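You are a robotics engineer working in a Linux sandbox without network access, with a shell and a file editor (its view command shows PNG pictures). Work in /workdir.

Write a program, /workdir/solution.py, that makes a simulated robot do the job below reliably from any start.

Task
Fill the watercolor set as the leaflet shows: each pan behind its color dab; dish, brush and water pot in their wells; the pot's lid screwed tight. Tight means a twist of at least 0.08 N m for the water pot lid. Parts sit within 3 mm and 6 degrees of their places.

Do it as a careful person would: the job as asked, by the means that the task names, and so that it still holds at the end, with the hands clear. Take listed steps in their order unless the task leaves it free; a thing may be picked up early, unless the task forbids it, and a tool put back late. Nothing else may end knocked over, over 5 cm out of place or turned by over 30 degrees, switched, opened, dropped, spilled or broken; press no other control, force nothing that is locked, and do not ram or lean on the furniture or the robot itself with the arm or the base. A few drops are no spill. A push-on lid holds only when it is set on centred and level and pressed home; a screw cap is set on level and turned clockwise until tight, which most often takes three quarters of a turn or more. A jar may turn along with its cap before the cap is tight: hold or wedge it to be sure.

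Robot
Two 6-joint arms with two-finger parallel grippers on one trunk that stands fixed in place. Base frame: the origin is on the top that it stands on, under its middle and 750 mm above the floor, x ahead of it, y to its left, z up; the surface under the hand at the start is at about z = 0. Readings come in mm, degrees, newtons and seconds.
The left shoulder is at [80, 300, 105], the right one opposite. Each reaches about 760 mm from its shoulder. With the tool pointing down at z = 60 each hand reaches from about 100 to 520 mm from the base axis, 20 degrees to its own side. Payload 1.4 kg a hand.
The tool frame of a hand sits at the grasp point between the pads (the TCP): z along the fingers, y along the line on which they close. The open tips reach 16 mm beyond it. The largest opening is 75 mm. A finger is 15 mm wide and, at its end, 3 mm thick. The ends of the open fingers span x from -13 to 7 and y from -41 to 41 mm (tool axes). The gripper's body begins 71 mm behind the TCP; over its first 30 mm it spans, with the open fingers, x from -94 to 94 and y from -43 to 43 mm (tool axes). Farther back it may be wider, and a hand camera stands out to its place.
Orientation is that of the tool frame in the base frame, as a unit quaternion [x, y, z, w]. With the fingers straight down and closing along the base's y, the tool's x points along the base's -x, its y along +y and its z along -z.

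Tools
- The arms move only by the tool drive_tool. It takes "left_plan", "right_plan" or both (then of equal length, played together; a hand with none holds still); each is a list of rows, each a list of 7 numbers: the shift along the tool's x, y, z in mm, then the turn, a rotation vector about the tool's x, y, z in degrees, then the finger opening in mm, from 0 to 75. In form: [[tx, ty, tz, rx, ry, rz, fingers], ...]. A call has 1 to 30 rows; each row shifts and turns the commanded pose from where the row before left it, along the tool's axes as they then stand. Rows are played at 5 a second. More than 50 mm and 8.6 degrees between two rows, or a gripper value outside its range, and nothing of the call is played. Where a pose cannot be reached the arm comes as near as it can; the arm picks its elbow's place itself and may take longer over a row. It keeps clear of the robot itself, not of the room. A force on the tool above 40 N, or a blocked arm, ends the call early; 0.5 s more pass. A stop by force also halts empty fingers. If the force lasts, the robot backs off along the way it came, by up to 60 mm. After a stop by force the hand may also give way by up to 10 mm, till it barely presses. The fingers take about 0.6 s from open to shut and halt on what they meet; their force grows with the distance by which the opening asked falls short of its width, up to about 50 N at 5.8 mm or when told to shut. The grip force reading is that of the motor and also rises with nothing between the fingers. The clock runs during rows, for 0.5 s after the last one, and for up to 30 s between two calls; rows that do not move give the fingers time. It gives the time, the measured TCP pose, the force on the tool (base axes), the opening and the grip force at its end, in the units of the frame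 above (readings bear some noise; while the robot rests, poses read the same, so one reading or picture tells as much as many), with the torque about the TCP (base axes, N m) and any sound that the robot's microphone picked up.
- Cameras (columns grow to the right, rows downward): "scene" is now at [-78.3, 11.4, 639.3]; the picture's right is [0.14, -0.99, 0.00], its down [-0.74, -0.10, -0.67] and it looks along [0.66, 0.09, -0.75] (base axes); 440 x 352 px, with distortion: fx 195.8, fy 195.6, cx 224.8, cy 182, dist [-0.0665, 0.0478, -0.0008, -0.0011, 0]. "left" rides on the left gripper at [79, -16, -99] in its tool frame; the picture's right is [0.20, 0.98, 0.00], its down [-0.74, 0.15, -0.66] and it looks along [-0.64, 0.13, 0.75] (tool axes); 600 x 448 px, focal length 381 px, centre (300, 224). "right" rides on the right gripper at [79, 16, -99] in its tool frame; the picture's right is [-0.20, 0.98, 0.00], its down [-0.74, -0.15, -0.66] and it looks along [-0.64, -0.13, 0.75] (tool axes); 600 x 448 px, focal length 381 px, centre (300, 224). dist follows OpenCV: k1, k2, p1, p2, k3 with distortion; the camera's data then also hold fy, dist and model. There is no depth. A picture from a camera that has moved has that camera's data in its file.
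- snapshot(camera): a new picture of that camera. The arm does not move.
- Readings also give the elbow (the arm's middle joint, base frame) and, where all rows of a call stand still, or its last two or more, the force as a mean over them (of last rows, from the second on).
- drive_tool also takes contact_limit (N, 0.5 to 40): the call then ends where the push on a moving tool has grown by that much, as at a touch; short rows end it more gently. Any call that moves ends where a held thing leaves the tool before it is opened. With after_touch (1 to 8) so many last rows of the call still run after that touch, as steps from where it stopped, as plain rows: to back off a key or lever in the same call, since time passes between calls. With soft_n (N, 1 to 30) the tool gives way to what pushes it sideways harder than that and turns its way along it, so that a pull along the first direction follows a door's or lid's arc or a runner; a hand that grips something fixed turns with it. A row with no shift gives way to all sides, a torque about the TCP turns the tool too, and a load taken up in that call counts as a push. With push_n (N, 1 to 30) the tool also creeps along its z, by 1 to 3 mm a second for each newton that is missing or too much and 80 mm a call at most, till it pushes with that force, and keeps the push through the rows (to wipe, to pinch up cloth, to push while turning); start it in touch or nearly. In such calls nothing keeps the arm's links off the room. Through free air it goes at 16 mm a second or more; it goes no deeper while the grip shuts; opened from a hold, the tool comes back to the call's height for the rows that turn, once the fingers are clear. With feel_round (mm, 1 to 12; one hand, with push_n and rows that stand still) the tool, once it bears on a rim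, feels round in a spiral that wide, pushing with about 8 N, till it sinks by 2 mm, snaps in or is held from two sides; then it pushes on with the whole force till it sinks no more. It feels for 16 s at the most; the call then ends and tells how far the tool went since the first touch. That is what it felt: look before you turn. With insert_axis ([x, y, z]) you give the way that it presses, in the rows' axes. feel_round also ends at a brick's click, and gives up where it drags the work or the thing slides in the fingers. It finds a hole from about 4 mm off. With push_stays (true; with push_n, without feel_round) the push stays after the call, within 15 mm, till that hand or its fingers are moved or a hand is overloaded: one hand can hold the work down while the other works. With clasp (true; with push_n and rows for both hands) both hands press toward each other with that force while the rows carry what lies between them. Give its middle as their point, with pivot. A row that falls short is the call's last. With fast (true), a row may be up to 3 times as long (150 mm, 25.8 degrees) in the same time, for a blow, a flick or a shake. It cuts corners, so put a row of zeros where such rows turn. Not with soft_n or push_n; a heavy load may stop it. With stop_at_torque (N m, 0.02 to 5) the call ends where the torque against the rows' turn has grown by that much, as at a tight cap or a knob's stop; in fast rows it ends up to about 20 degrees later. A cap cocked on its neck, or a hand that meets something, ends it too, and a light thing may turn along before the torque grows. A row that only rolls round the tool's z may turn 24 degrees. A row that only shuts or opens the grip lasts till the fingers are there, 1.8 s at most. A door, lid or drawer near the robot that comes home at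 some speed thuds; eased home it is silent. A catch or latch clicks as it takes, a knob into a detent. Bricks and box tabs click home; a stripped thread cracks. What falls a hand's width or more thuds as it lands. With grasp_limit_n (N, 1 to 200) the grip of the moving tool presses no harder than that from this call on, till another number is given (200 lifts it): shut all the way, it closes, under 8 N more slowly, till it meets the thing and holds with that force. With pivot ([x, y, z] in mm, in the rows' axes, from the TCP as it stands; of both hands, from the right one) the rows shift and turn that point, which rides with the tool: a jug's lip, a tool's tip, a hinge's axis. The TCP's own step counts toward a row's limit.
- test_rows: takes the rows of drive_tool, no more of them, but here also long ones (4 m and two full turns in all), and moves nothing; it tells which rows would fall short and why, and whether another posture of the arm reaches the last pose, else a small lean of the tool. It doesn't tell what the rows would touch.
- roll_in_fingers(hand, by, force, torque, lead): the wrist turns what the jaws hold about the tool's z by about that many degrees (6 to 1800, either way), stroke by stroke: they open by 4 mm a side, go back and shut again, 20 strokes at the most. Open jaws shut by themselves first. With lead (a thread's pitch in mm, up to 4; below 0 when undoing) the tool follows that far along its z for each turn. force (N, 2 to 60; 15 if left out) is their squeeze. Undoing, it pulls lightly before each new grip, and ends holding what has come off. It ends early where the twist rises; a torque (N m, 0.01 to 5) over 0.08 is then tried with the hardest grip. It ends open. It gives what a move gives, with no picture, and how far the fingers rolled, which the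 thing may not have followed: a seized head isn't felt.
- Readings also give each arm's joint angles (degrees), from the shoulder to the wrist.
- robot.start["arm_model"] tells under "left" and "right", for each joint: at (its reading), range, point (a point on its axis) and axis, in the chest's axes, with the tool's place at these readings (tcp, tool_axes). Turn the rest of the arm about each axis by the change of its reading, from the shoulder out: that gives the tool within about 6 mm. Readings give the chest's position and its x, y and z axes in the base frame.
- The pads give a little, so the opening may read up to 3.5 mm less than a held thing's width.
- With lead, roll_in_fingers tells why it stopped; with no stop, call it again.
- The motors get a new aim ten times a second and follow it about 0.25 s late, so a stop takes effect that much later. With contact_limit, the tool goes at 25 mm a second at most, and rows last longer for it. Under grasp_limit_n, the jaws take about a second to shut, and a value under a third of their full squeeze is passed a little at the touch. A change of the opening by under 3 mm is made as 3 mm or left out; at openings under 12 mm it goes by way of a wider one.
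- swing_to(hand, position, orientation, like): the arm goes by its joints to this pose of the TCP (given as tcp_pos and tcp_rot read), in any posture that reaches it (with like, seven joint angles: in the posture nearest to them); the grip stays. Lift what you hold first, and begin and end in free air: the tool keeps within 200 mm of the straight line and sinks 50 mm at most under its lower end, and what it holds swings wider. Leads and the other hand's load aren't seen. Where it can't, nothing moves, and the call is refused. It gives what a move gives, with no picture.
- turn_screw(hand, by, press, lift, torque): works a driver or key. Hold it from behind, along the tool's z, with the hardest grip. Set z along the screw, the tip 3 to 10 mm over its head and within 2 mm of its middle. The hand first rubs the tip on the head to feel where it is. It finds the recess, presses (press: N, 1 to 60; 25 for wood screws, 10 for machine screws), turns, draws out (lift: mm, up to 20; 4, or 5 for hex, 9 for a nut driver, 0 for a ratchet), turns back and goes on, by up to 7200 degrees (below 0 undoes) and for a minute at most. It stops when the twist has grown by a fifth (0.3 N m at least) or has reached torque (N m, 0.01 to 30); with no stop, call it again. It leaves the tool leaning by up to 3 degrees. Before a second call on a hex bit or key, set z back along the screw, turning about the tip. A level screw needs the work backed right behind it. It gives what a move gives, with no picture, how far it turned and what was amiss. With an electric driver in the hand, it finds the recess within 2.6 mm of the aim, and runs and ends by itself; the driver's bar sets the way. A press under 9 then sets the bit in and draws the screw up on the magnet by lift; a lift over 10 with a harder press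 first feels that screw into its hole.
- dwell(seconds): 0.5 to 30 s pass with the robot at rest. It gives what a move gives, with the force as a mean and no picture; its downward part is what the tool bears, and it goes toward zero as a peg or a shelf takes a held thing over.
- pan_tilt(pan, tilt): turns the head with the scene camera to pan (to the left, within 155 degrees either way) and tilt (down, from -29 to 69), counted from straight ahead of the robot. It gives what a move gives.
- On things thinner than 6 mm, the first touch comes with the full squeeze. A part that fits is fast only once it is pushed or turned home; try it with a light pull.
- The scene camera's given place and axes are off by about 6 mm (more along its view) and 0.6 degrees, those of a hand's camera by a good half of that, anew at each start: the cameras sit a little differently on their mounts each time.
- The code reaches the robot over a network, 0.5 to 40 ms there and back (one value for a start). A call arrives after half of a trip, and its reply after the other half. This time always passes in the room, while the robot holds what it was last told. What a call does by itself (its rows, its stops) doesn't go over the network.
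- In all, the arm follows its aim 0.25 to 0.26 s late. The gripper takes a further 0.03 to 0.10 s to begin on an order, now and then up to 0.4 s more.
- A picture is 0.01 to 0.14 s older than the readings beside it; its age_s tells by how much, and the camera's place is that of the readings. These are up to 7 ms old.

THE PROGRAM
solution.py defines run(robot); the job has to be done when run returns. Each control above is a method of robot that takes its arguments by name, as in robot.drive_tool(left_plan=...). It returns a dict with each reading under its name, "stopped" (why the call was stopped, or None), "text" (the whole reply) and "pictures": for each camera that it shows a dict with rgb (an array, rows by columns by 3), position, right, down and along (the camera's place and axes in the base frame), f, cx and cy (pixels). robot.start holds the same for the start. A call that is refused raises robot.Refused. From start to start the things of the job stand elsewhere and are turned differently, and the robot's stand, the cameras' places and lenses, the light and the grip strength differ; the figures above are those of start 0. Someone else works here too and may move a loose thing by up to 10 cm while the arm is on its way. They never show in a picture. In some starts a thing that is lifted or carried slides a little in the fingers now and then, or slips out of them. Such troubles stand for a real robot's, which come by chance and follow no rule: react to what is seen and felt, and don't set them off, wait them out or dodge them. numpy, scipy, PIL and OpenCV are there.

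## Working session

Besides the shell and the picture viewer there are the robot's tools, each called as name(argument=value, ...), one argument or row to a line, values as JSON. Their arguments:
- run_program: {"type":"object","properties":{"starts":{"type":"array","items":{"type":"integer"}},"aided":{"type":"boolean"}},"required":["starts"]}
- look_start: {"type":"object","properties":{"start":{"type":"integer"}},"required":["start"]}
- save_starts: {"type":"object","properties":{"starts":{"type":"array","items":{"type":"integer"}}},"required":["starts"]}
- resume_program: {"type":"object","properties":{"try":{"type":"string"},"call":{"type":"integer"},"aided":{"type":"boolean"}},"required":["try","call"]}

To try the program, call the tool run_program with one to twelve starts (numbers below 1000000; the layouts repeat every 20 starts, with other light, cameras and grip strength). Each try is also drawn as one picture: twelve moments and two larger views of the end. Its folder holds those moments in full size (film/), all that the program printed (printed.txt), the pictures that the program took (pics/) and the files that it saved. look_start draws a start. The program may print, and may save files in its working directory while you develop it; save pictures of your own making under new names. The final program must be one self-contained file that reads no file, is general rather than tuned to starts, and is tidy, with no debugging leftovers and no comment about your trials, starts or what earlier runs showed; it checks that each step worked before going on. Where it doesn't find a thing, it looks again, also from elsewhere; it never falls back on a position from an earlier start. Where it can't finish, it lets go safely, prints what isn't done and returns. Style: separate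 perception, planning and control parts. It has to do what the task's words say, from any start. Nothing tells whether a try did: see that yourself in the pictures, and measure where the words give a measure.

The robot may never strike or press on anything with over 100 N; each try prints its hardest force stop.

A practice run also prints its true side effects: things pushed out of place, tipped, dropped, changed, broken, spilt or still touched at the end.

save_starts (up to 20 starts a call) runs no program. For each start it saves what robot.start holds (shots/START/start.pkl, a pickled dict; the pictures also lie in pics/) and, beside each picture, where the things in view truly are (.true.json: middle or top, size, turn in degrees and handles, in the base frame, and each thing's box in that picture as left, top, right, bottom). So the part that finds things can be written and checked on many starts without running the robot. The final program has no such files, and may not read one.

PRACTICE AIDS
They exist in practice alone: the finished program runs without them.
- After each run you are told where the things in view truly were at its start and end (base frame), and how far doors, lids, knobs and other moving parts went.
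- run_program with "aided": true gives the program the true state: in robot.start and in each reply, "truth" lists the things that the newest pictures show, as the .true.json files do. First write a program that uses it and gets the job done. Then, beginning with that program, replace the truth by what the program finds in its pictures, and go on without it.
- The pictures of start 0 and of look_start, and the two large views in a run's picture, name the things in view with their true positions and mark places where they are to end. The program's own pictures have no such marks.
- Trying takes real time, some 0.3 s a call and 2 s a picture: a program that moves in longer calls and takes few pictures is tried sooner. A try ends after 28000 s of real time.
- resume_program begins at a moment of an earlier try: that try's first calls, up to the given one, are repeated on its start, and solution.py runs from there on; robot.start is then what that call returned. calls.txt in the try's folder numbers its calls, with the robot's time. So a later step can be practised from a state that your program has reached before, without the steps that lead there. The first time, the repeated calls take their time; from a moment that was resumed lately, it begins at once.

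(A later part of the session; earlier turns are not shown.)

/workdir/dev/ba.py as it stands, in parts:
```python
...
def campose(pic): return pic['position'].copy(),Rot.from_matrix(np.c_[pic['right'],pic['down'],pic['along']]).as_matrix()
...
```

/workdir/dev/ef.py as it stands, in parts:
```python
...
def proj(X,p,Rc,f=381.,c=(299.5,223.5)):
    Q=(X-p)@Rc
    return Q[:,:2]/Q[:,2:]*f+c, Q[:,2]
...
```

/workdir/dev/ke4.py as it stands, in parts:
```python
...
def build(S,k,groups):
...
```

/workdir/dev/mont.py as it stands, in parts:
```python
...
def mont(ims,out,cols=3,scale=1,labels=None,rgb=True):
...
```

run_program(
  starts=[0],
)

```text
start 0: the program ran to its end; ended at 47 s after 37 calls; force stops 0; side effects: none; picture: runs/006_start0/film.png
truly, at the start (base frame, mm): large watercolor pan middle [380.0, 440.0, 19.0], turned -68.0 degrees; large watercolor pan middle [300.0, -70.0, 19.0], turned -89.0 degrees; square water pot middle [290.0, -152.0, 33.0], turned 81.0 degrees; large watercolor pan middle [220.0, 310.0, 19.0], turned -99.0 degrees; large watercolor pan middle [380.0, 375.0, 19.0], turned -110.0 degrees; short wash brush middle [409.0, 120.0, 23.0], turned -90.0 degrees; large watercolor pan middle [220.0, -70.0, 19.0], turned -95.0 degrees; large watercolor pan middle [220.0, 375.0, 19.0], turned -94.0 degrees; large watercolor pan middle [363.0, -90.0, 19.0], turned 19.0 degrees; large watercolor pan middle [307.0, 302.0, 19.0], turned -143.0 degrees; small mixing dish middle [210.0, -222.0, 20.0], turned 155.0 degrees; large watercolor pan middle [312.0, 390.0, 19.0], turned -175.0 degrees; large watercolor pan middle [380.0, 310.0, 19.0], turned -76.0 degrees; water pot lid middle [309.0, -283.0, 18.0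], turned 88.0 degrees; watercolor board middle [305.0, 120.0, 12.0], turned -90.0 degrees; wooden pan holder middle [285.0, 120.0, 21.0], turned -90.0 degrees
truly, at the end (base frame, mm): large watercolor pan middle [380.0, 440.0, 19.0], turned -68.0 degrees; large watercolor pan middle [300.0, -70.0, 19.0], turned -89.0 degrees; square water pot middle [209.0, -162.0, 33.0], turned 81.0 degrees; large watercolor pan middle [220.0, 310.0, 19.0], turned -99.0 degrees; large watercolor pan middle [380.0, 375.0, 19.0], turned -110.0 degrees; short wash brush middle [409.0, 120.0, 23.0], turned -90.0 degrees; large watercolor pan middle [220.0, -70.0, 19.0], turned -95.0 degrees; large watercolor pan middle [363.0, -90.0, 19.0], turned 19.0 degrees; large watercolor pan middle [307.0, 302.0, 19.0], turned -143.0 degrees; small mixing dish middle [210.0, -222.0, 20.0], turned 155.0 degrees; large watercolor pan middle [312.0, 390.0, 19.0], turned -175.0 degrees; large watercolor pan middle [380.0, 310.0, 19.0], turned -76.0 degrees; water pot lid middle [309.0, -283.0, 18.0], turned 88.0 degrees; wooden pan holder middle [285.0, 120.0, 21.0], turned -90.0 degrees; watercolor board middle [305.0, 120.0, 12.0], turned -90.0 degrees; watercolor set leaflet middle [565.0, 80.0, 133.0], turned -90.0 degrees
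 0.2  0. ] F [-0.3  2.3  3.3] gap 0.0 None []
left t 28.3 cmd [315.  58.  47.] err [-1.1  0.2  0.6] [-0.3  0.1  0. ] F [-1.1  1.1 -0.1] gap 0.0 None []
left t 29.4 cmd [315.  58.  52.] err [-1.4  0.4 -1.1] [-0.2  0.2  0. ] F [ 0.4  0.6 -0.6] gap 0.0 None []
slot wall
left t 30.6 cmd [279.  87.  60.] err [-1.2  0.9 -0.2] [0.  0.3 0. ] F [0.4 0.3 1. ] gap 0.0 None []
left t 31.5 cmd [279.  87.  43.] err [0.2 0.8 1.1] [-0.2  0.2  0.1] F [-0.9  0.6  0.4] gap 0.0 None []
left t 32.6 cmd [279.  91.  43.] err [-1.3 -0.6 -0.7] [0.  0.5 0.1] F [ 0.5 -0.9 -0.2] gap 0.0 None []
left t 33.7 cmd [279.  95.  43.] err [-1.  -0.5 -0.4] [0.  0.5 0.1] F [ 0.  -0.3 -0.8] gap 0.0 None []
left t 34.9 cmd [279.  99.  43.] err [-1.3 -1.2 -0.5] [0.  0.5 0.1] F [ 0.9 -0.5  0.4] gap 0.0 None []
left t 36.0 cmd [279. 103.  43.] err [-1.4 -3.6 -0.5] [-0.5  0.3  0.2] F [-0.2 -1.8  0.1] gap 0.0 None []
left t 37.1 cmd [279. 107.  43.] err [-1.1 -6.6 -0.2] [-1.3  0.3  0.5] F [-0.9 -3.5  0. ] gap 0.0 None []
left t 38.2 cmd [279.  87.  43.] err [-0.2 -1.6 -2.3] [-0.3  0.1 -0.1] F [-0.8  1.8  0.3] gap 0.0 None []
left t 39.3 cmd [287.  87.  43.] err [-0.4 -3.  -2.3] [-0.3  0.2  0.1] F [-1.6  0.3  0.1] gap 0.0 None []
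left t 40.5 cmd [292.  87.  43.] err [-3.9 -2.2 -1.6] [-0.2  1.   0.1] F [-2.7 -0.3 -0.3] gap 0.0 None []
left t 41.6 cmd [297.  87.  43.] err [-7.2 -1.5  0.2] [-0.1  1.6  0.1] F [-3.7 -0.6  0.7] gap 0.0 None []
left t 42.7 cmd [302.  87.  43.] err [-10.8  -0.5   1.2] [0.2 2.6 0.1] F [-4.2  0.3 -1.4] gap 0.0 None []
left t 43.8 cmd [279.  87.  43.] err [-0.1 -1.9 -1.4] [ 0.   0.3 -0.1] F [0.8 0.3 0.8] gap 0.0 None []
left t 44.9 cmd [279.  87.  20.] err [-0.8 -1.4 20.8] [-0.2  0.5 -0.1] F [-1.   0.9  0.6] gap 0.0 stopped in row 3 (left hand): the force on the tool changed by as much as was asked; the commanded pose now lies on the row's line, as far along as the tool got []
t: 44.9
left_tcp_pos: [278.2, 85.6, 40.8]
left_tcp_rot: [0.001, 1.0, -0.002, -0.004]
left_wrist_force: [-1.0, 0.9, 0.6]
left_ft_torque: [0.0, 0.02, -0.03]
left_finger_gap: 0.0
left_grasp_force: 34.4
left_joint angles: [39.1, 17.4, 0.0, 103.9, 58.8, 89.6, 39.0]
left_elbow: [137.1, 237.1, 357.0]
right_tcp_pos: [300.1, -248.1, 130.4]
right_tcp_rot: [-0.002, 1.0, 0.001, 0.001]
right_wrist_force: [-0.3
left t 45.8 cmd [279.  87.  20.] err [-0.6 -0.7 20.1] [-0.1  0.1 -0.1] F [ 0.  -0.4 -0.4] gap 0.0 None []
left t 46.7 cmd [279.  87.  60.] err [-1.8 -1.6 21.4] [-0.2  0.1 -0.3] F [ 0.3  0.6 -0.6] gap 0.0 None []
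```

```bash
cd /workdir; head -11 runs/006_start0/printed.txt; cd dev; python3 -c "
import pickle;from ba import *
D=pickle.load(open('../runs/006_start0/log.pkl','rb'));ims=[]
for l in D['log']:
    im=(255*(l['pic']['rgb']/255.)**.6).astype('u1');p,Rc=campose(l['pic'])
    P=np.array([[6.03,22.35,-48],[5.74,7.61,-12.24],[5.68,2.69,15.58],[4.39,.25,16.03],[-7.62,-.35,13.05],[-68,3.08,-55]])
    for s in (1,-1):
        u=proj((P*[1,s,1]+[0,s*l['gap']/2,0])@l['R'].T+l['p'],p,Rc)[0]; cv2.polylines(im,[u.astype(int)],False,(0,255,0))
    ims.append(im[::-1,::-1])
mont(ims,'../v/a.png')
"
```

```text
left t 17.1 cmd [315.  58.  50.] err [-1.8  0.3 -0.1] [ 0.1  0.  -0.1] F [ 0.3 -0.5  0.5] gap 0.0 None []
left t 18.2 cmd [315.  58.  47.] err [-1.2  1.  -0.6] [0.1 0.1 0. ] F [-0.2 -0.6  0.1] gap 0.0 None []
left t 19.4 cmd [315.  58.  44.] err [-1.7  1.2  1.6] [0.  0.1 0. ] F [ 3.2 -1.1  9.6] gap 0.0 None []
left t 20.5 cmd [315.  58.  41.] err [-1.8  1.2  4.1] [-0.2  0.2  0. ] F [ 2.9  0.3 13.2] gap 0.0 None []
left t 21.6 cmd [315.  58.  38.] err [-1.9  0.9  6.7] [-0.3  0.2  0. ] F [ 2.9 -0.7 17.3] gap 0.0 None []
left t 22.7 cmd [315.  58.  34.] err [-2.8  1.3  9.9] [-0.5  0.2  0. ] F [ 4.   0.3 22.8] gap 0.0 None []
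left t 23.9 cmd [315.  58.  30.] err [-4.1  2.1 12.3] [-0.3  0.5  0. ] F [ 3.2  1.7 28.5] gap 0.0 None []
left t 25.0 cmd [315.  58.  38.] err [-2.3  0.9  6.6] [-0.5  0.1  0. ] F [ 2.2  2.2 17.2] gap 0.0 None []
left t 26.1 cmd [315.  58.  41.] err [-2.2  0.8  4.4] [-0.5  0.1  0. ] F [-0.2  2.6  8.6] gap 0.0 None []
left t 27.2 cmd [315.  58.  44.] err [-2.1  0.7  1.8] [-0.3  0.2  0. ] F [-0.3  2.3  3.3] gap 0.0 None []
left t 28.3 cmd [315.  58.  47.] err [-1.1  0.2  0.6] [-0.3  0.1  0. ] F [-1.1  1.1 -0.1] gap 0.0 None []
```

View /workdir/v/a.png

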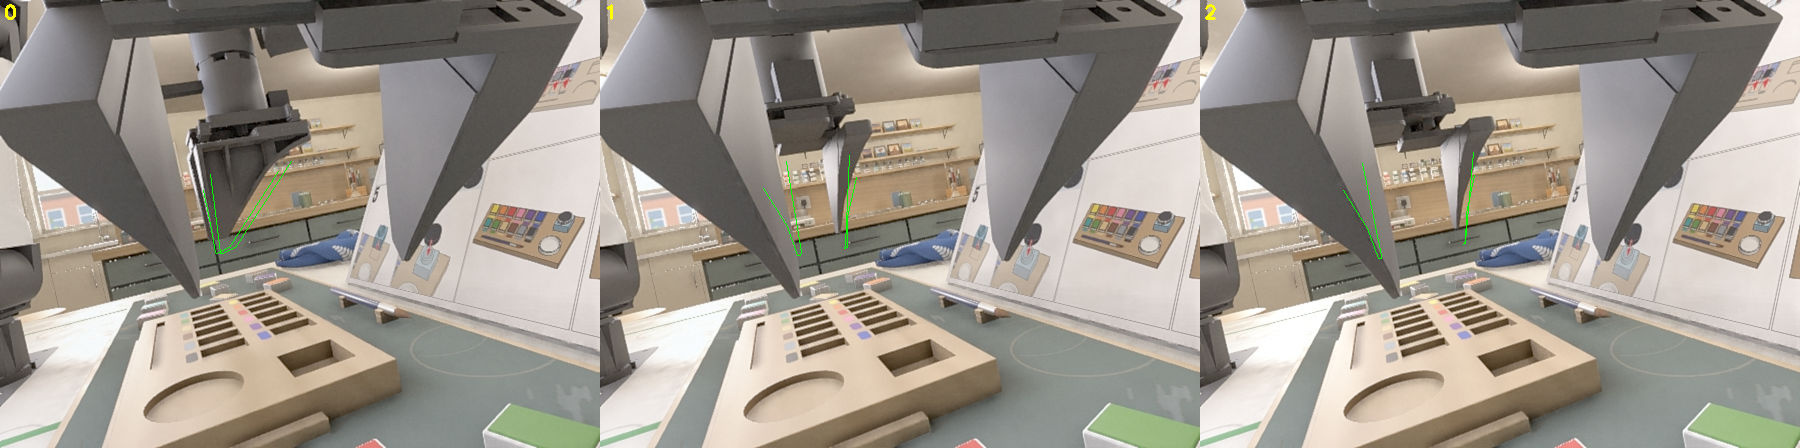

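```bash
cd /workdir
mkdir -p src; cat > src/p0_head.py <<'EOF'
"""Fill the watercolor set: pans, brush, dish, water pot and the pot's lid.

All work is done in the *set frame*: its origin lies on the table under the middle of the wooden
holder, x points away from the robot, y to the left and z up. Lengths are in mm, angles in degrees.
The arms' readings are several degrees off, so each hand camera picture of the holder or the board
also calibrates its arm.
"""
import itertools
from dataclasses import dataclass, field
from typing import NamedTuple

import cv2
import numpy as np
from scipy.ndimage import gaussian_filter1d
from scipy.spatial import ConvexHull
from scipy.spatial.transform import Rotation

# ======================================================================================
# Dimensions of the set and of the hand
# ======================================================================================

BOARD_MIDDLE, BOARD_HALF, BOARD_TOP, BOARD_RIM = np.array([20.0, 0.0]), np.array([135.0, 440.0]), 12.0, 5.0
HOLDER_HALF, HOLDER_TOP = np.array([70.0, 135.0]), 30.0
PAN_WELLS = [(x, 112.0 - 29.0 * k) for x in (46.0, -6.0) for k in range(6)]  # in the leaflet's order
PAN_WELL_HALF = (16.33, 11.33)
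DAB_OFFSET, DAB_HALF = -22.5, (4.0, 9.8)
BRUSH_WELL, BRUSH_WELL_HALF = (-51.9, 40.0), (4.35, 71.5)
DISH_WELL, DISH_WELL_RADIUS = (-29.9, -94.1), 26.4
POT_WELL, POT_WELL_HALF = (38.1, -98.1), (18.33, 18.33)
PAN_WELL_DEPTH, BRUSH_WELL_DEPTH, DISH_WELL_DEPTH, POT_WELL_DEPTH = 7.0, 6.0, 4.0, 14.0

FULL_OPENING = 75.0
# A finger's outline as its camera sees it (tool axes; y counts outward from the jaw's face).
FINGER_OUTLINE = np.array([[6.03, 22.35, -48.0], [5.74, 7.61, -12.24], [5.68, 2.69, 15.58],
                           [4.39, 0.25, 16.03], [-7.62, -0.35, 13.05], [-68.0, 3.08, -55.0]])
# A finger's cross-sections: z, far x, inner y, outer y.
FINGER_SECTIONS = [(16.0, -6.5, 0.0, 2.7), (-12.0, -30.0, 1.0, 7.6), (-50.0, -64.0, 3.0, 23.0),
                   (-66.0, -76.0, 3.5, 25.0)]
FINGER_NEAR_X = 6.0


# ======================================================================================
# Geometry
# ======================================================================================

X_AXIS, Y_AXIS, UP = np.eye(3)


def turn(vector):
    """Rotation matrix of a rotation vector in degrees."""
    return cv2.Rodrigues(np.radians(np.asarray(vector, float)))[0]


def turn_vector(matrix):
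    return np.degrees(Rotation.from_matrix(matrix).as_rotvec())


def pose(position=(0, 0, 0), rotation=None):
    result = np.eye(4)
    result[:3, 3] = position
    if rotation is not None:
        result[:3, :3] = rotation
    return result


def flat_pose(x, y, z, yaw=0.0):
    return pose((x, y, z), turn((0, 0, yaw)))


def inverse(frame):
    return np.linalg.inv(frame)


def place_points(frame, points):
    return np.asarray(points, float) @ frame[:3, :3].T + frame[:3, 3]


def shifted(frame, shift):
    """The frame (or stack of frames) moved along the outer axes."""
    result = np.array(frame)
    result[..., :3, 3] += shift
    return result


def nudged(frame, twist):
    """The frame shifted by twist[:3] and turned about its own origin by twist[3:] (outer axes)."""
    return pose(frame[:3, 3] + twist[:3], turn(twist[3:]) @ frame[:3, :3])


def twist_between(start, end):
    """The twist for which nudged(start, twist) is end."""
    return np.r_[end[:3, 3] - start[:3, 3], turn_vector(end[:3, :3] @ start[:3, :3].T)]


def apart(first, second):
    """Distance and angle between two poses."""
    twist = twist_between(first, second)
    return np.linalg.norm(twist[:3]), np.linalg.norm(twist[3:])


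def unit(vector):
    vector = np.asarray(vector, float)
    return vector / np.maximum(np.linalg.norm(vector, axis=-1, keepdims=True), 1e-9)


def angle_between(first, second):
    return np.degrees(np.arccos(np.clip(unit(first) @ unit(second), -1, 1)))


def pointing_down(yaw, pitch=0.0, roll=0.0):
    """Tool rotation with the fingers down, the camera looking toward yaw, the fingers pitched that way."""
    return turn((0, 0, yaw)) @ turn((0, -pitch, 0)) @ turn((roll, 0, 0)) @ np.diag([-1.0, 1.0, -1.0])


def spread(*deviations):
    """Covariance of independent values with these standard deviations."""
    return np.diag(np.square(np.concatenate([np.atleast_1d(d) for d in deviations]).astype(float)))


def box_corners(half, bottom, top):
    return np.array(list(itertools.product((-half[0], half[0]), (-half[1], half[1]), (bottom, top))), float)


def cylinder_corners(radius, bottom, top):
    angles = np.radians(np.arange(0, 360, 22.5))
    return np.array([(radius * np.cos(a), radius * np.sin(a), z) for a in angles for z in (bottom, top)])


def finger_pieces(gap):
    """Corners of the convex pieces of both fingers, in the tool frame."""
    pieces = []
    for side in (1, -1):
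        rings = [[(x, side * (gap / 2 + y), z) for x in (FINGER_NEAR_X, far) for y in (inner, outer)]
                 for z, far, inner, outer in FINGER_SECTIONS]
        pieces += [np.array(lower + upper) for lower, upper in zip(rings, rings[1:])]
    return pieces


def ground_height(x, y):
    """Height of the table, the board or the holder at these places."""
    on_board = (np.abs(x - BOARD_MIDDLE[0]) < BOARD_HALF[0]) & (np.abs(y - BOARD_MIDDLE[1]) < BOARD_HALF[1])
    on_holder = (np.abs(x) < HOLDER_HALF[0]) & (np.abs(y) < HOLDER_HALF[1])
    return np.where(on_holder, HOLDER_TOP, np.where(on_board, BOARD_TOP, 0.0))


EOF
cat > src/p1_edges.py <<'EOF'
# ======================================================================================
# Perception: pictures and edge fitting
# ======================================================================================

ANY_CHANGE = np.zeros(3)
BRIGHTER = unit([0.3, 0.59, 0.11])
WOODIER = unit([0.8, 0.5, 0.15])
WHITER = unit([0.45, 0.6, 0.66])


class Edges(NamedTuple):
    """Points on a model's edges, each with the edge's direction, a vector toward the edge's outer
    side and the color change expected toward that side."""
    points: np.ndarray
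    along: np.ndarray
    outward: np.ndarray
    change: np.ndarray

    @staticmethod
    def join(pieces):
        return Edges(*(np.concatenate(column) for column in zip(*pieces)))

    def select(self, keep):
        return Edges(*(column[keep] for column in self))

    def placed(self, frame):
        rotation = frame[:3, :3].T
        return Edges(place_points(frame, self.points), self.along @ rotation, self.outward @ rotation, self.change)


def line_edges(start, end, outward, change, count, span=(0.08, 0.92)):
    start, end = np.asarray(start, float), np.asarray(end, float)
    points = start + np.linspace(*span, count)[:, None] * (end - start)
    return Edges(points, *(np.tile(np.asarray(v, float), (count, 1)) for v in (unit(end - start), outward, change)))


def rectangle_edges(middle, half, z, change, spacing, corner=1.5):
    pieces = []
    for axis, side in itertools.product((0, 1), (1, -1)):
        outward, along = side * np.eye(3)[axis], np.eye(3)[1 - axis]
        centre, reach = np.r_[middle, z] + outward * half[axis], half[1 - axis] - corner
        count = max(2, int(2 * reach / spacing) + 1)
        pieces.append(line_edges(centre - along * reach, centre + along * reach, outward, change, count, (0, 1)))
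    return Edges.join(pieces)


def ring_edges(middle, radius, z, change, count):
    angles = np.linspace(0, 2 * np.pi, count, endpoint=False)
    outward = np.c_[np.cos(angles), np.sin(angles), np.zeros(count)]
    return Edges(np.r_[middle, z] + radius * outward, np.cross(UP, outward), outward, np.tile(change, (count, 1)))


def box_silhouette(half, bottom, top, eye, change, spacing):
    """The edges that bound an upright box as it is seen from eye."""
    middle, half = np.array([0, 0, (bottom + top) / 2]), np.r_[half, (top - bottom) / 2]
    pieces = []
    for (i, j, k), a, b in itertools.product(((0, 1, 2), (0, 2, 1), (1, 2, 0)), (1, -1), (1, -1)):
        if (a * (eye - middle)[i] > half[i]) != (b * (eye - middle)[j] > half[j]):
            outward = a * np.eye(3)[i] + b * np.eye(3)[j]
            centre, along = middle + outward * half, np.eye(3)[k] * half[k]
            count = max(2, int(2 * half[k] / spacing))
            pieces.append(line_edges(centre - along, centre + along, outward, change, count, (0.12, 0.88)))
    return Edges.join(pieces)


def cone_sides(radii, heights, eye, change, count):
    """The two lines that bound a cylinder or a slim cone as it is seen from eye."""
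    offset = np.arccos(np.clip(radii[0] / max(np.hypot(*eye[:2]), 1e-6), -1, 1))
    pieces = []
    for angle in np.arctan2(eye[1], eye[0]) + np.array([offset, -offset]):
        outward = np.array([np.cos(angle), np.sin(angle), 0])
        start, end = (outward * r + UP * z for r, z in zip(radii, heights))
        pieces.append(line_edges(start, end, outward, change, count))
    return Edges.join(pieces)


def cylinder_silhouette(radius, bottom, top, eye, change, count):
    pieces = [cone_sides((radius, radius), (bottom, top), eye, change, 2)]
    for z, side in ((top, 1), (bottom, -1)):
        ring = ring_edges((0, 0), radius, z, change, count)
        wall_seen = ring.outward @ eye > radius
        ring = ring._replace(outward=ring.outward + side * UP)
        pieces.append(ring.select(wall_seen != (side * (eye[2] - z) > 0)))
    return Edges.join(pieces)


class Solid:
    """A convex body that hides what lies behind it."""

    def __init__(self, corners, margin):
        planes = np.unique(ConvexHull(corners).equations.round(6), axis=0)
        self.normals, self.offsets = planes[:, :3], planes[:, 3] - margin

    def hides(self, points, eye):
        start, rate = self.normals @ eye + self.offsets, (points - eye) @ self.normals.T
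        crossing = -start / np.where(np.abs(rate) < 1e-9, 1e-9, rate)
        enters = np.where(rate < 0, crossing, 0).max(axis=1)
        leaves = np.where(rate >= 0, crossing, 1).min(axis=1)
        return enters < leaves


def sample(image, pixels):
    """The image's values at these pixels (an array whose last axis holds column and row)."""
    grid = pixels.reshape(len(pixels), -1, 2).astype(np.float32)
    values = [cv2.remap(image, grid[i:i + 30000], None, cv2.INTER_LINEAR, borderMode=cv2.BORDER_REPLICATE)
              for i in range(0, len(grid), 30000)]
    return np.concatenate(values).reshape(*pixels.shape[:-1], -1)


class Picture:
    """A hand camera's picture with the camera's pose and the bodies that block its view."""
    BODY_ROW = 385  # the gripper's body fills the rows from here on

    def __init__(self, data, camera):
        self.rgb = data["rgb"].astype(np.float32)
        self.size = np.array(self.rgb.shape[1::-1])
        self.focal, self.centre = data["f"], np.array([data["cx"] - 0.5, data["cy"] - 1.0])
        self.camera = camera
        self.blockers = []
        self._slopes = None

    @property
    def eye(self):
        return self.camera[:3, 3]

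    def project(self, points):
        local = (points - self.eye) @ self.camera[:3, :3]
        depth = np.maximum(local[..., 2:], 1.0)
        return local[..., :2] / depth * self.focal + self.centre

    def on_plane(self, pixels, height):
        """Where the rays through these pixels meet the level plane at this height."""
        pixels = np.asarray(pixels, float)
        rays = np.concatenate([(pixels - self.centre) / self.focal, np.ones(pixels.shape[:-1] + (1,))], axis=-1)
        rays = rays @ self.camera[:3, :3].T
        return self.eye + rays * (height - self.eye[2]) / np.minimum(rays[..., 2:], -1e-3)

    def within(self, pixels, border=4):
        return ((pixels >= border) & (pixels <= (self.size[0] - 1 - border, self.BODY_ROW))).all(axis=-1)

    def shows(self, points, border=4):
        shown = self.within(self.project(points), border) & ((points - self.eye) @ self.camera[:3, 2] > 20)
        for solid in self.blockers:
            shown[shown] = ~solid.hides(points[shown], self.eye)
        return shown

    def trace(self, edges):
        """Pixels of the edge points, and the edges' normals in the picture."""
        pixels = self.project(edges.points)
        normals = unit(self.project(edges.points + 0.2 * edges.along) - pixels)[:, ::-1] * (1, -1)
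        outward = self.project(edges.points + 0.2 * edges.outward) - pixels
        return pixels, normals * np.where((normals * outward).sum(axis=1, keepdims=True) < 0, -1, 1)

    def crossings(self, pixels, normals, change, reach):
        """Offsets and strengths of the three best edges that cross each normal within reach."""
        steps = np.arange(-reach - 2, reach + 2.01, 0.5)
        sideways = (normals[:, ::-1] * (1, -1))[:, None, None] * np.arange(-1.5, 2)[:, None]
        profile = sample(self.rgb, (pixels[:, None] + normals[:, None] * steps[:, None])[:, :, None] + sideways)
        strength = edge_strength(2 * gaussian_filter1d(profile.mean(axis=2), 1.3, axis=1, order=1), change)
        before, here, after = strength[:, :-2], strength[:, 1:-1], strength[:, 2:]
        peaks = np.where((here > before) & (here >= after) & (np.abs(steps[1:-1]) <= reach), here, 0)
        offsets = steps[1:-1] + 0.25 * (before - after) / np.minimum(before - 2 * here + after, -1e-6)
        best = np.argsort(-peaks, axis=1)[:, :3]
        return np.take_along_axis(offsets, best, 1), np.take_along_axis(peaks, best, 1)

    def match(self, pixels, normals, change):
        """How well blurred edges bear out each of many placements; pixels is points x placements x 2."""
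        if self._slopes is None:
            smooth = cv2.GaussianBlur(self.rgb, (0, 0), 2.0)
            self._slopes = [cv2.Sobel(smooth, -1, *order, scale=0.125) for order in ((1, 0), (0, 1))]
        slope = sum(sample(self._slopes[k], pixels) * normals[:, None, k:k + 1] for k in (0, 1))
        strength = edge_strength(slope, change)
        return (strength / (np.abs(strength) + 5) * self.within(pixels)).sum(axis=0)

    def best_shift(self, edges, radius, step):
        """The shift in the picture that lays these edges best on those seen, and its score."""
        pixels, normals = self.trace(edges)
        offsets = np.arange(-(radius // step), radius // step + 1) * float(step)
        shifts = np.array(list(itertools.product(offsets, offsets)))
        scores = self.match(pixels[:, None] + shifts, normals, edges.change)
        return shifts[scores.argmax()], scores.max()

    def color_at(self, points):
        """Median color over those of the points that the picture shows, or None if they are too few."""
        shown = self.shows(points)
        if shown.sum() < min(12, 0.5 * len(points)):
            return None
        return np.median(sample(self.rgb, self.project(points[shown])), axis=0)


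def edge_strength(slope, change):
    """Color slopes (points x places x 3) measured along the expected change, or by size if none is."""
    directed = np.einsum("npc,nc->np", slope, change.astype(slope.dtype))
    return np.where(change.any(axis=1)[:, None], directed, np.linalg.norm(slope, axis=2))


class Fit(NamedTuple):
    pose: np.ndarray
    information: np.ndarray  # what the pictures alone tell about a twist of the pose
    support: float           # share of the visible edge points that lie on an edge
    count: int               # how many edge points were visible


def fit_edges(views, start, covariance, reaches=(8, 4, 2), expected=None):
    """Moves a model from start until its edges lie on those in the pictures.

    views holds pairs of a picture and a function that gives the model's edges as seen from a point
    of the model's frame. covariance tells how far the pose may lie from expected (or start).
    """
    current, expected = start, start if expected is None else expected
    prior = np.linalg.inv(covariance)
    for reach in reaches:
        found = []
        for picture, model in views:
            edges = model(place_points(inverse(current), picture.eye))
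            edges = edges.select(picture.shows(place_points(current, edges.points)))
            if len(edges.points):
                pixels, normals = picture.trace(edges.placed(current))
                offsets, strengths = picture.crossings(pixels, normals, edges.change, reach)
                places = (pixels * normals).sum(axis=1, keepdims=True) + offsets
                found.append((picture, edges.points, normals, places, np.clip((strengths - 2) / 10, 0, 1)))
        if not found:
            return Fit(start, np.zeros((6, 6)), 0.0, 0)
        for scale in np.maximum(reach / np.linspace(2, 4, 4), 0.6):
            rates, misses, trust = map(np.concatenate, zip(*(edge_misses(current, scale, *f) for f in found)))
            weighted = rates.T * trust / (1 + (misses / scale) ** 2) ** 2 / (0.7 * scale) ** 2
            information = weighted @ rates
            pull = weighted @ misses + prior @ twist_between(current, expected)
            current = nudged(current, np.linalg.solve(information + prior, pull))
    support = np.mean(np.minimum(4 * trust, 1) * np.exp(-(misses / 1.1) ** 2))
    return Fit(current, information, float(support), len(misses))


def edge_misses(frame, scale, picture, points, normals, places, trust):
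    """For each edge point: how its pixel follows a twist, and miss and trust of its likeliest crossing."""
    points = place_points(frame, points)
    misses = places - (picture.project(points) * normals).sum(axis=1, keepdims=True)
    choice = np.arange(len(points)), (trust / (1 + (misses / scale) ** 2) ** 2).argmax(axis=1)
    local = (points - picture.eye) @ picture.camera[:3, :3]
    depth = np.maximum(local[:, 2:], 1.0)
    slope = np.c_[normals, -(normals * local[:, :2]).sum(axis=1, keepdims=True) / depth] * picture.focal / depth
    slope = slope @ picture.camera[:3, :3].T
    return np.c_[slope, np.radians(np.cross(points - frame[:3, 3], slope))], misses[choice], trust[choice]


EOF
cat > src/p2_kin.py <<'EOF'
# ======================================================================================
# Perception: where the hands truly are
# ======================================================================================

class Chain:
    """The nominal kinematics of one arm in the base frame: a yaw joint, three pitch joints, a
    sideways wrist joint and a roll joint."""

    def __init__(self, model, chest):
        used = [i for i, (low, high) in enumerate(model["range"]) if high > low]
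        self.used = used
        self.home, self.limits = np.array(model["at"])[used], np.array(model["range"])[used]
        self.points, self.axes = np.array(model["point"])[used] + chest, unit(np.array(model["axis"])[used])
        tool_axes = Rotation.from_matrix(np.array(model["tool_axes"]).T).as_matrix()
        self.tool = pose(np.array(model["tcp"]) + chest, tool_axes)
        self.foot = self.points[0]

        self.straight = np.r_[0, self.home[1:4], 90, 0]
        tool, points, axes = self.forward(self.straight)
        wrist = points[5] + axes[5] * ((points[4] - points[5]) @ axes[5])
        self.wrist_in_tool = place_points(inverse(tool), wrist)
        planar = [complex(p[0] - self.foot[0], p[2]) for p in (*points[1:4], wrist)]
        self.shoulder, self.links = planar[0], np.diff(planar)
        self.signs = np.sign([axes[0][2], axes[4] @ np.cross(tool[:3, 2], Y_AXIS), axes[5] @ tool[:3, 2]])

    def forward(self, joints):
        """The tool's pose, and a point on and the direction of each joint's axis."""
        moved, points, axes = np.eye(4), [], []
        for point, axis, angle in zip(self.points, self.axes, joints - self.home):
            points.append(place_points(moved, point))
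            axes.append(moved[:3, :3] @ axis)
            rotation = turn(axis * angle)
            moved = moved @ pose(point - rotation @ point, rotation)
        return moved @ self.tool, np.array(points), np.array(axes)

    def solve(self, tools):
        """Joint angles for a stack of tool poses, and by how many degrees each keeps within reach."""
        wrist = tools[..., :3, :3] @ self.wrist_in_tool + tools[..., :3, 3]
        heading = np.arctan2(wrist[..., 1] - self.foot[1], wrist[..., 0] - self.foot[0])
        ahead = np.stack([np.cos(heading), np.sin(heading), 0 * heading], axis=-1)
        aside = np.cross(UP, ahead)
        fingers = tools[..., :3, 2]
        last = np.angle((fingers * ahead).sum(-1) + 1j * fingers[..., 2])
        sideways = np.arcsin(np.clip((fingers * aside).sum(-1), -1, 1))
        level = unit(np.cross(aside, fingers))
        roll = np.arctan2(-(level * tools[..., :3, 1]).sum(-1), (level * tools[..., :3, 0]).sum(-1))

        radius = ((wrist - self.foot) * ahead).sum(-1)
        upper, fore, short = np.abs(self.links)
        span = radius + 1j * wrist[..., 2] - short * np.exp(1j * last) - self.shoulder
        length = np.clip(np.abs(span), 1.0, upper + fore - 0.01)
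        first = np.angle(span) + np.arccos(np.clip((upper**2 + length**2 - fore**2) / (2 * upper * length), -1, 1))
        second = np.angle(span - upper * np.exp(1j * first))
        pitches = np.angle(self.links * np.exp(-1j * np.stack([first, second, last], axis=-1)))
        turns = np.stack([heading, sideways, roll], axis=-1) * self.signs
        joints = self.straight + np.degrees(np.concatenate(
            [turns[..., :1], np.diff(pitches, axis=-1, prepend=0), turns[..., 1:]], axis=-1))
        room = np.minimum(joints - self.limits[:, 0], self.limits[:, 1] - joints).min(axis=-1)
        return joints, np.minimum.reduce([room, (upper + fore - np.abs(span) - 4) / 2, (radius - 110) / 4])


class Calibration:
    """A Kalman filter for the errors between an arm's readings and its hand's true pose."""
    BASE, OFFSET, SAG, TOOL, WANDER = slice(0, 6), slice(6, 12), slice(12, 18), slice(18, 24), slice(24, 30)
    WANDER_SPREAD = spread([0.5] * 3, [0.1] * 3)
    LINK_MASSES = (1.5, 1.0, 0.5, 0.4, 0.7)

    def __init__(self, chain, base):
        self.chain, self.base = chain, base
        self.state = np.zeros(30)
        self.state[self.SAG] = (0, 0.06, 0.22, 0.3, 0.6, 0)
        self.covariance = spread([14, 14, 4, 1, 1, 1.5], [0.5, 0.7, 1.2, 2.5, 1.5, 2.5],
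                                 [0.01, 0.04, 0.2, 0.3, 0.5, 0.01], [0.7] * 3, [0.15] * 3, [0.5] * 3, [0.1] * 3)

    def _loads(self, tool, points, axes):
        """The torque of gravity about each joint, in N m."""
        middles = [(points[1] + points[2]) / 2, (points[2] + points[3]) / 2, points[4], points[5],
                   place_points(tool, (-30, 0, -110))]
        loads = np.zeros(6)
        for link, (middle, mass) in enumerate(zip(middles, self.LINK_MASSES), start=2):
            loads[:link] += (axes[:link] * np.cross(middle - points[:link], (0, 0, -0.00981 * mass))).sum(axis=1)
        return loads

    def _foot_frame(self):
        foot = pose(self.chain.foot)
        return nudged(self.base @ foot, self.state[self.BASE]) @ inverse(foot)

    def _model(self, reading):
        joints = self.chain.solve(reading)[0]
        nominal, points, axes = self.chain.forward(joints)
        loads = self._loads(nominal, points, axes)
        bent, points, axes = self.chain.forward(joints + self.state[self.OFFSET] + self.state[self.SAG] * loads)
        base = self._foot_frame()
        tool = base @ bent @ inverse(nominal) @ reading @ nudged(np.eye(4), self.state[self.TOOL])
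        return nudged(tool, self.state[self.WANDER]), place_points(base, points), axes @ base[:3, :3].T, loads

    def true_pose(self, reading):
        return self._model(reading)[0]

    def reading_for(self, tool):
        """What the arm reads when its tool truly has this pose."""
        reading = inverse(self._foot_frame()) @ tool
        for _ in range(4):
            reading = reading @ inverse(self.true_pose(reading)) @ tool
        return reading

    def rough_reading(self, near):
        """Frames (left, right) for which left @ tool @ right is about the reading for poses like near."""
        twist = twist_between(inverse(self.base) @ near, self.reading_for(near))
        return shifted(inverse(self.base), twist[:3]), pose(rotation=turn(twist[3:] @ near[:3, :3]))

    def _rates(self, reading, point):
        """How a twist of the hand about this point follows from a change of the state."""
        tool, points, axes, loads = self._model(reading)

        def rigid(origin, directions):
            return np.block([[directions, np.radians(np.cross(directions.T, point - origin)).T],
                             [np.zeros((3, 3)), directions]])

        joints = np.vstack([np.radians(np.cross(axes, point - points)).T, axes.T])
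        return np.hstack([rigid(points[0], np.eye(3)), joints, joints * loads,
                          rigid(tool[:3, 3], tool[:3, :3]), rigid(tool[:3, 3], np.eye(3))])

    def doubt(self, reading, point):
        """Covariance of the hand's pose, as a twist about this point."""
        rates = self._rates(reading, point)
        return rates @ self.covariance @ rates.T + spread([0.15] * 3, [0.04] * 3)

    def moved(self, distance):
        """Lets the small errors that the model does not explain drift with the way travelled."""
        keep = np.ones(30)
        keep[self.WANDER] = np.exp(-distance / 80)
        self.state *= keep
        self.covariance *= np.outer(keep, keep)
        self.covariance[self.WANDER, self.WANDER] += (1 - keep[-1] ** 2) * self.WANDER_SPREAD

    def learn(self, reading, point, twist, information):
        """Takes in that the hand was found this twist (about point) away from its predicted pose."""
        rates = self._rates(reading, point)
        doubt = self.doubt(reading, point)
        measured = np.linalg.solve(information + 1e-6 * np.eye(6), (information + np.linalg.inv(doubt)) @ twist)
        weight = np.linalg.solve(np.eye(6) + information @ doubt, information)
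        gain = self.covariance @ rates.T @ weight
        self.state += gain @ measured
        self.covariance -= gain @ rates @ self.covariance
        self.covariance = (self.covariance + self.covariance.T) / 2


EOF
cat > src/build.py <<'EOF'
import glob,sys
src=''.join(open(f).read() for f in sorted(glob.glob('/workdir/src/p*.py')))
open('/workdir/dev/sol.py','w').write(src.rstrip()+'\n')
if 'final' in sys.argv: open('/workdir/solution.py','w').write(src.rstrip()+'\n')
EOF
python3 src/build.py; cd dev; cat > t_kin.py <<'EOF'
import pickle;from sol import *
np.set_printoptions(suppress=True,linewidth=200,precision=2)
for s in (0,7,13):
  st=pickle.load(open(f'../shots/{s}/start.pkl','rb'))
  for h in ('left','right'):
    c=Chain(st['arm_model'][h],np.array(st['chest position']));rng=np.random.default_rng(0);E=[]
    for i in range(200):
        q=np.array([0,25,73,60,90,0])+rng.uniform(-1,1,6)*[70,25,30,25,40,110]
        T=c.forward(q)[0]; E.append(np.abs(c.solve(T)[0]-q))
    print(s,h,c.home,np.max(E,0),np.median(E,0),c.wrist_in_tool,np.abs(c.links),c.signs)
EOF
python3 t_kin.py
```

```text
0 left [ 0.27 24.98 72.68 82.35 89.81  0.33] [0.01 0.01 0.01 0.01 0.01 0.01] [0.   0.   0.   0.01 0.   0.  ] [ -43.99    0.02 -166.31] [264.   252.24  74.  ] [-1.  1. -1.]
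0 right [ 0.25 24.89 72.86 81.9  89.76  0.29] [0.01 0.03 0.06 0.07 0.01 0.01] [0.   0.01 0.02 0.06 0.01 0.01] [ -43.99   -0.01 -166.3 ] [264.01 252.29  74.04] [ 1. -1.  1.]
7 left [-59.02   1.21 103.36  75.27  90.47 -58.93] [0.01 0.01 0.01 0.02 0.01 0.01] [0.01 0.   0.   0.   0.   0.  ] [ -43.95   -0.01 -166.25] [264.06 252.2   74.  ] [-1.  1. -1.]
7 right [ 0.18 24.94 72.71 82.23 89.84  0.41] [0.   0.02 0.03 0.03 0.   0.01] [0.   0.01 0.01 0.02 0.   0.01] [ -43.96   -0.06 -166.23] [264.01 252.24  74.08] [ 1. -1.  1.]
13 left [ 0.26 24.97 72.69 82.39 89.82  0.33] [0.01 0.04 0.09 0.12 0.01 0.  ] [0.01 0.02 0.04 0.09 0.   0.  ] [ -44.08   -0.07 -166.38] [264.05 252.23  73.97] [-1.  1. -1.]
13 right [ 0.24 24.93 72.75 81.98 89.81  0.28] [0.   0.02 0.04 0.06 0.01 0.  ] [0.   0.01 0.02 0.04 0.   0.  ] [ -44.08   -0.03 -166.3 ] [264.01 252.22  73.94] [ 1. -1.  1.]
```

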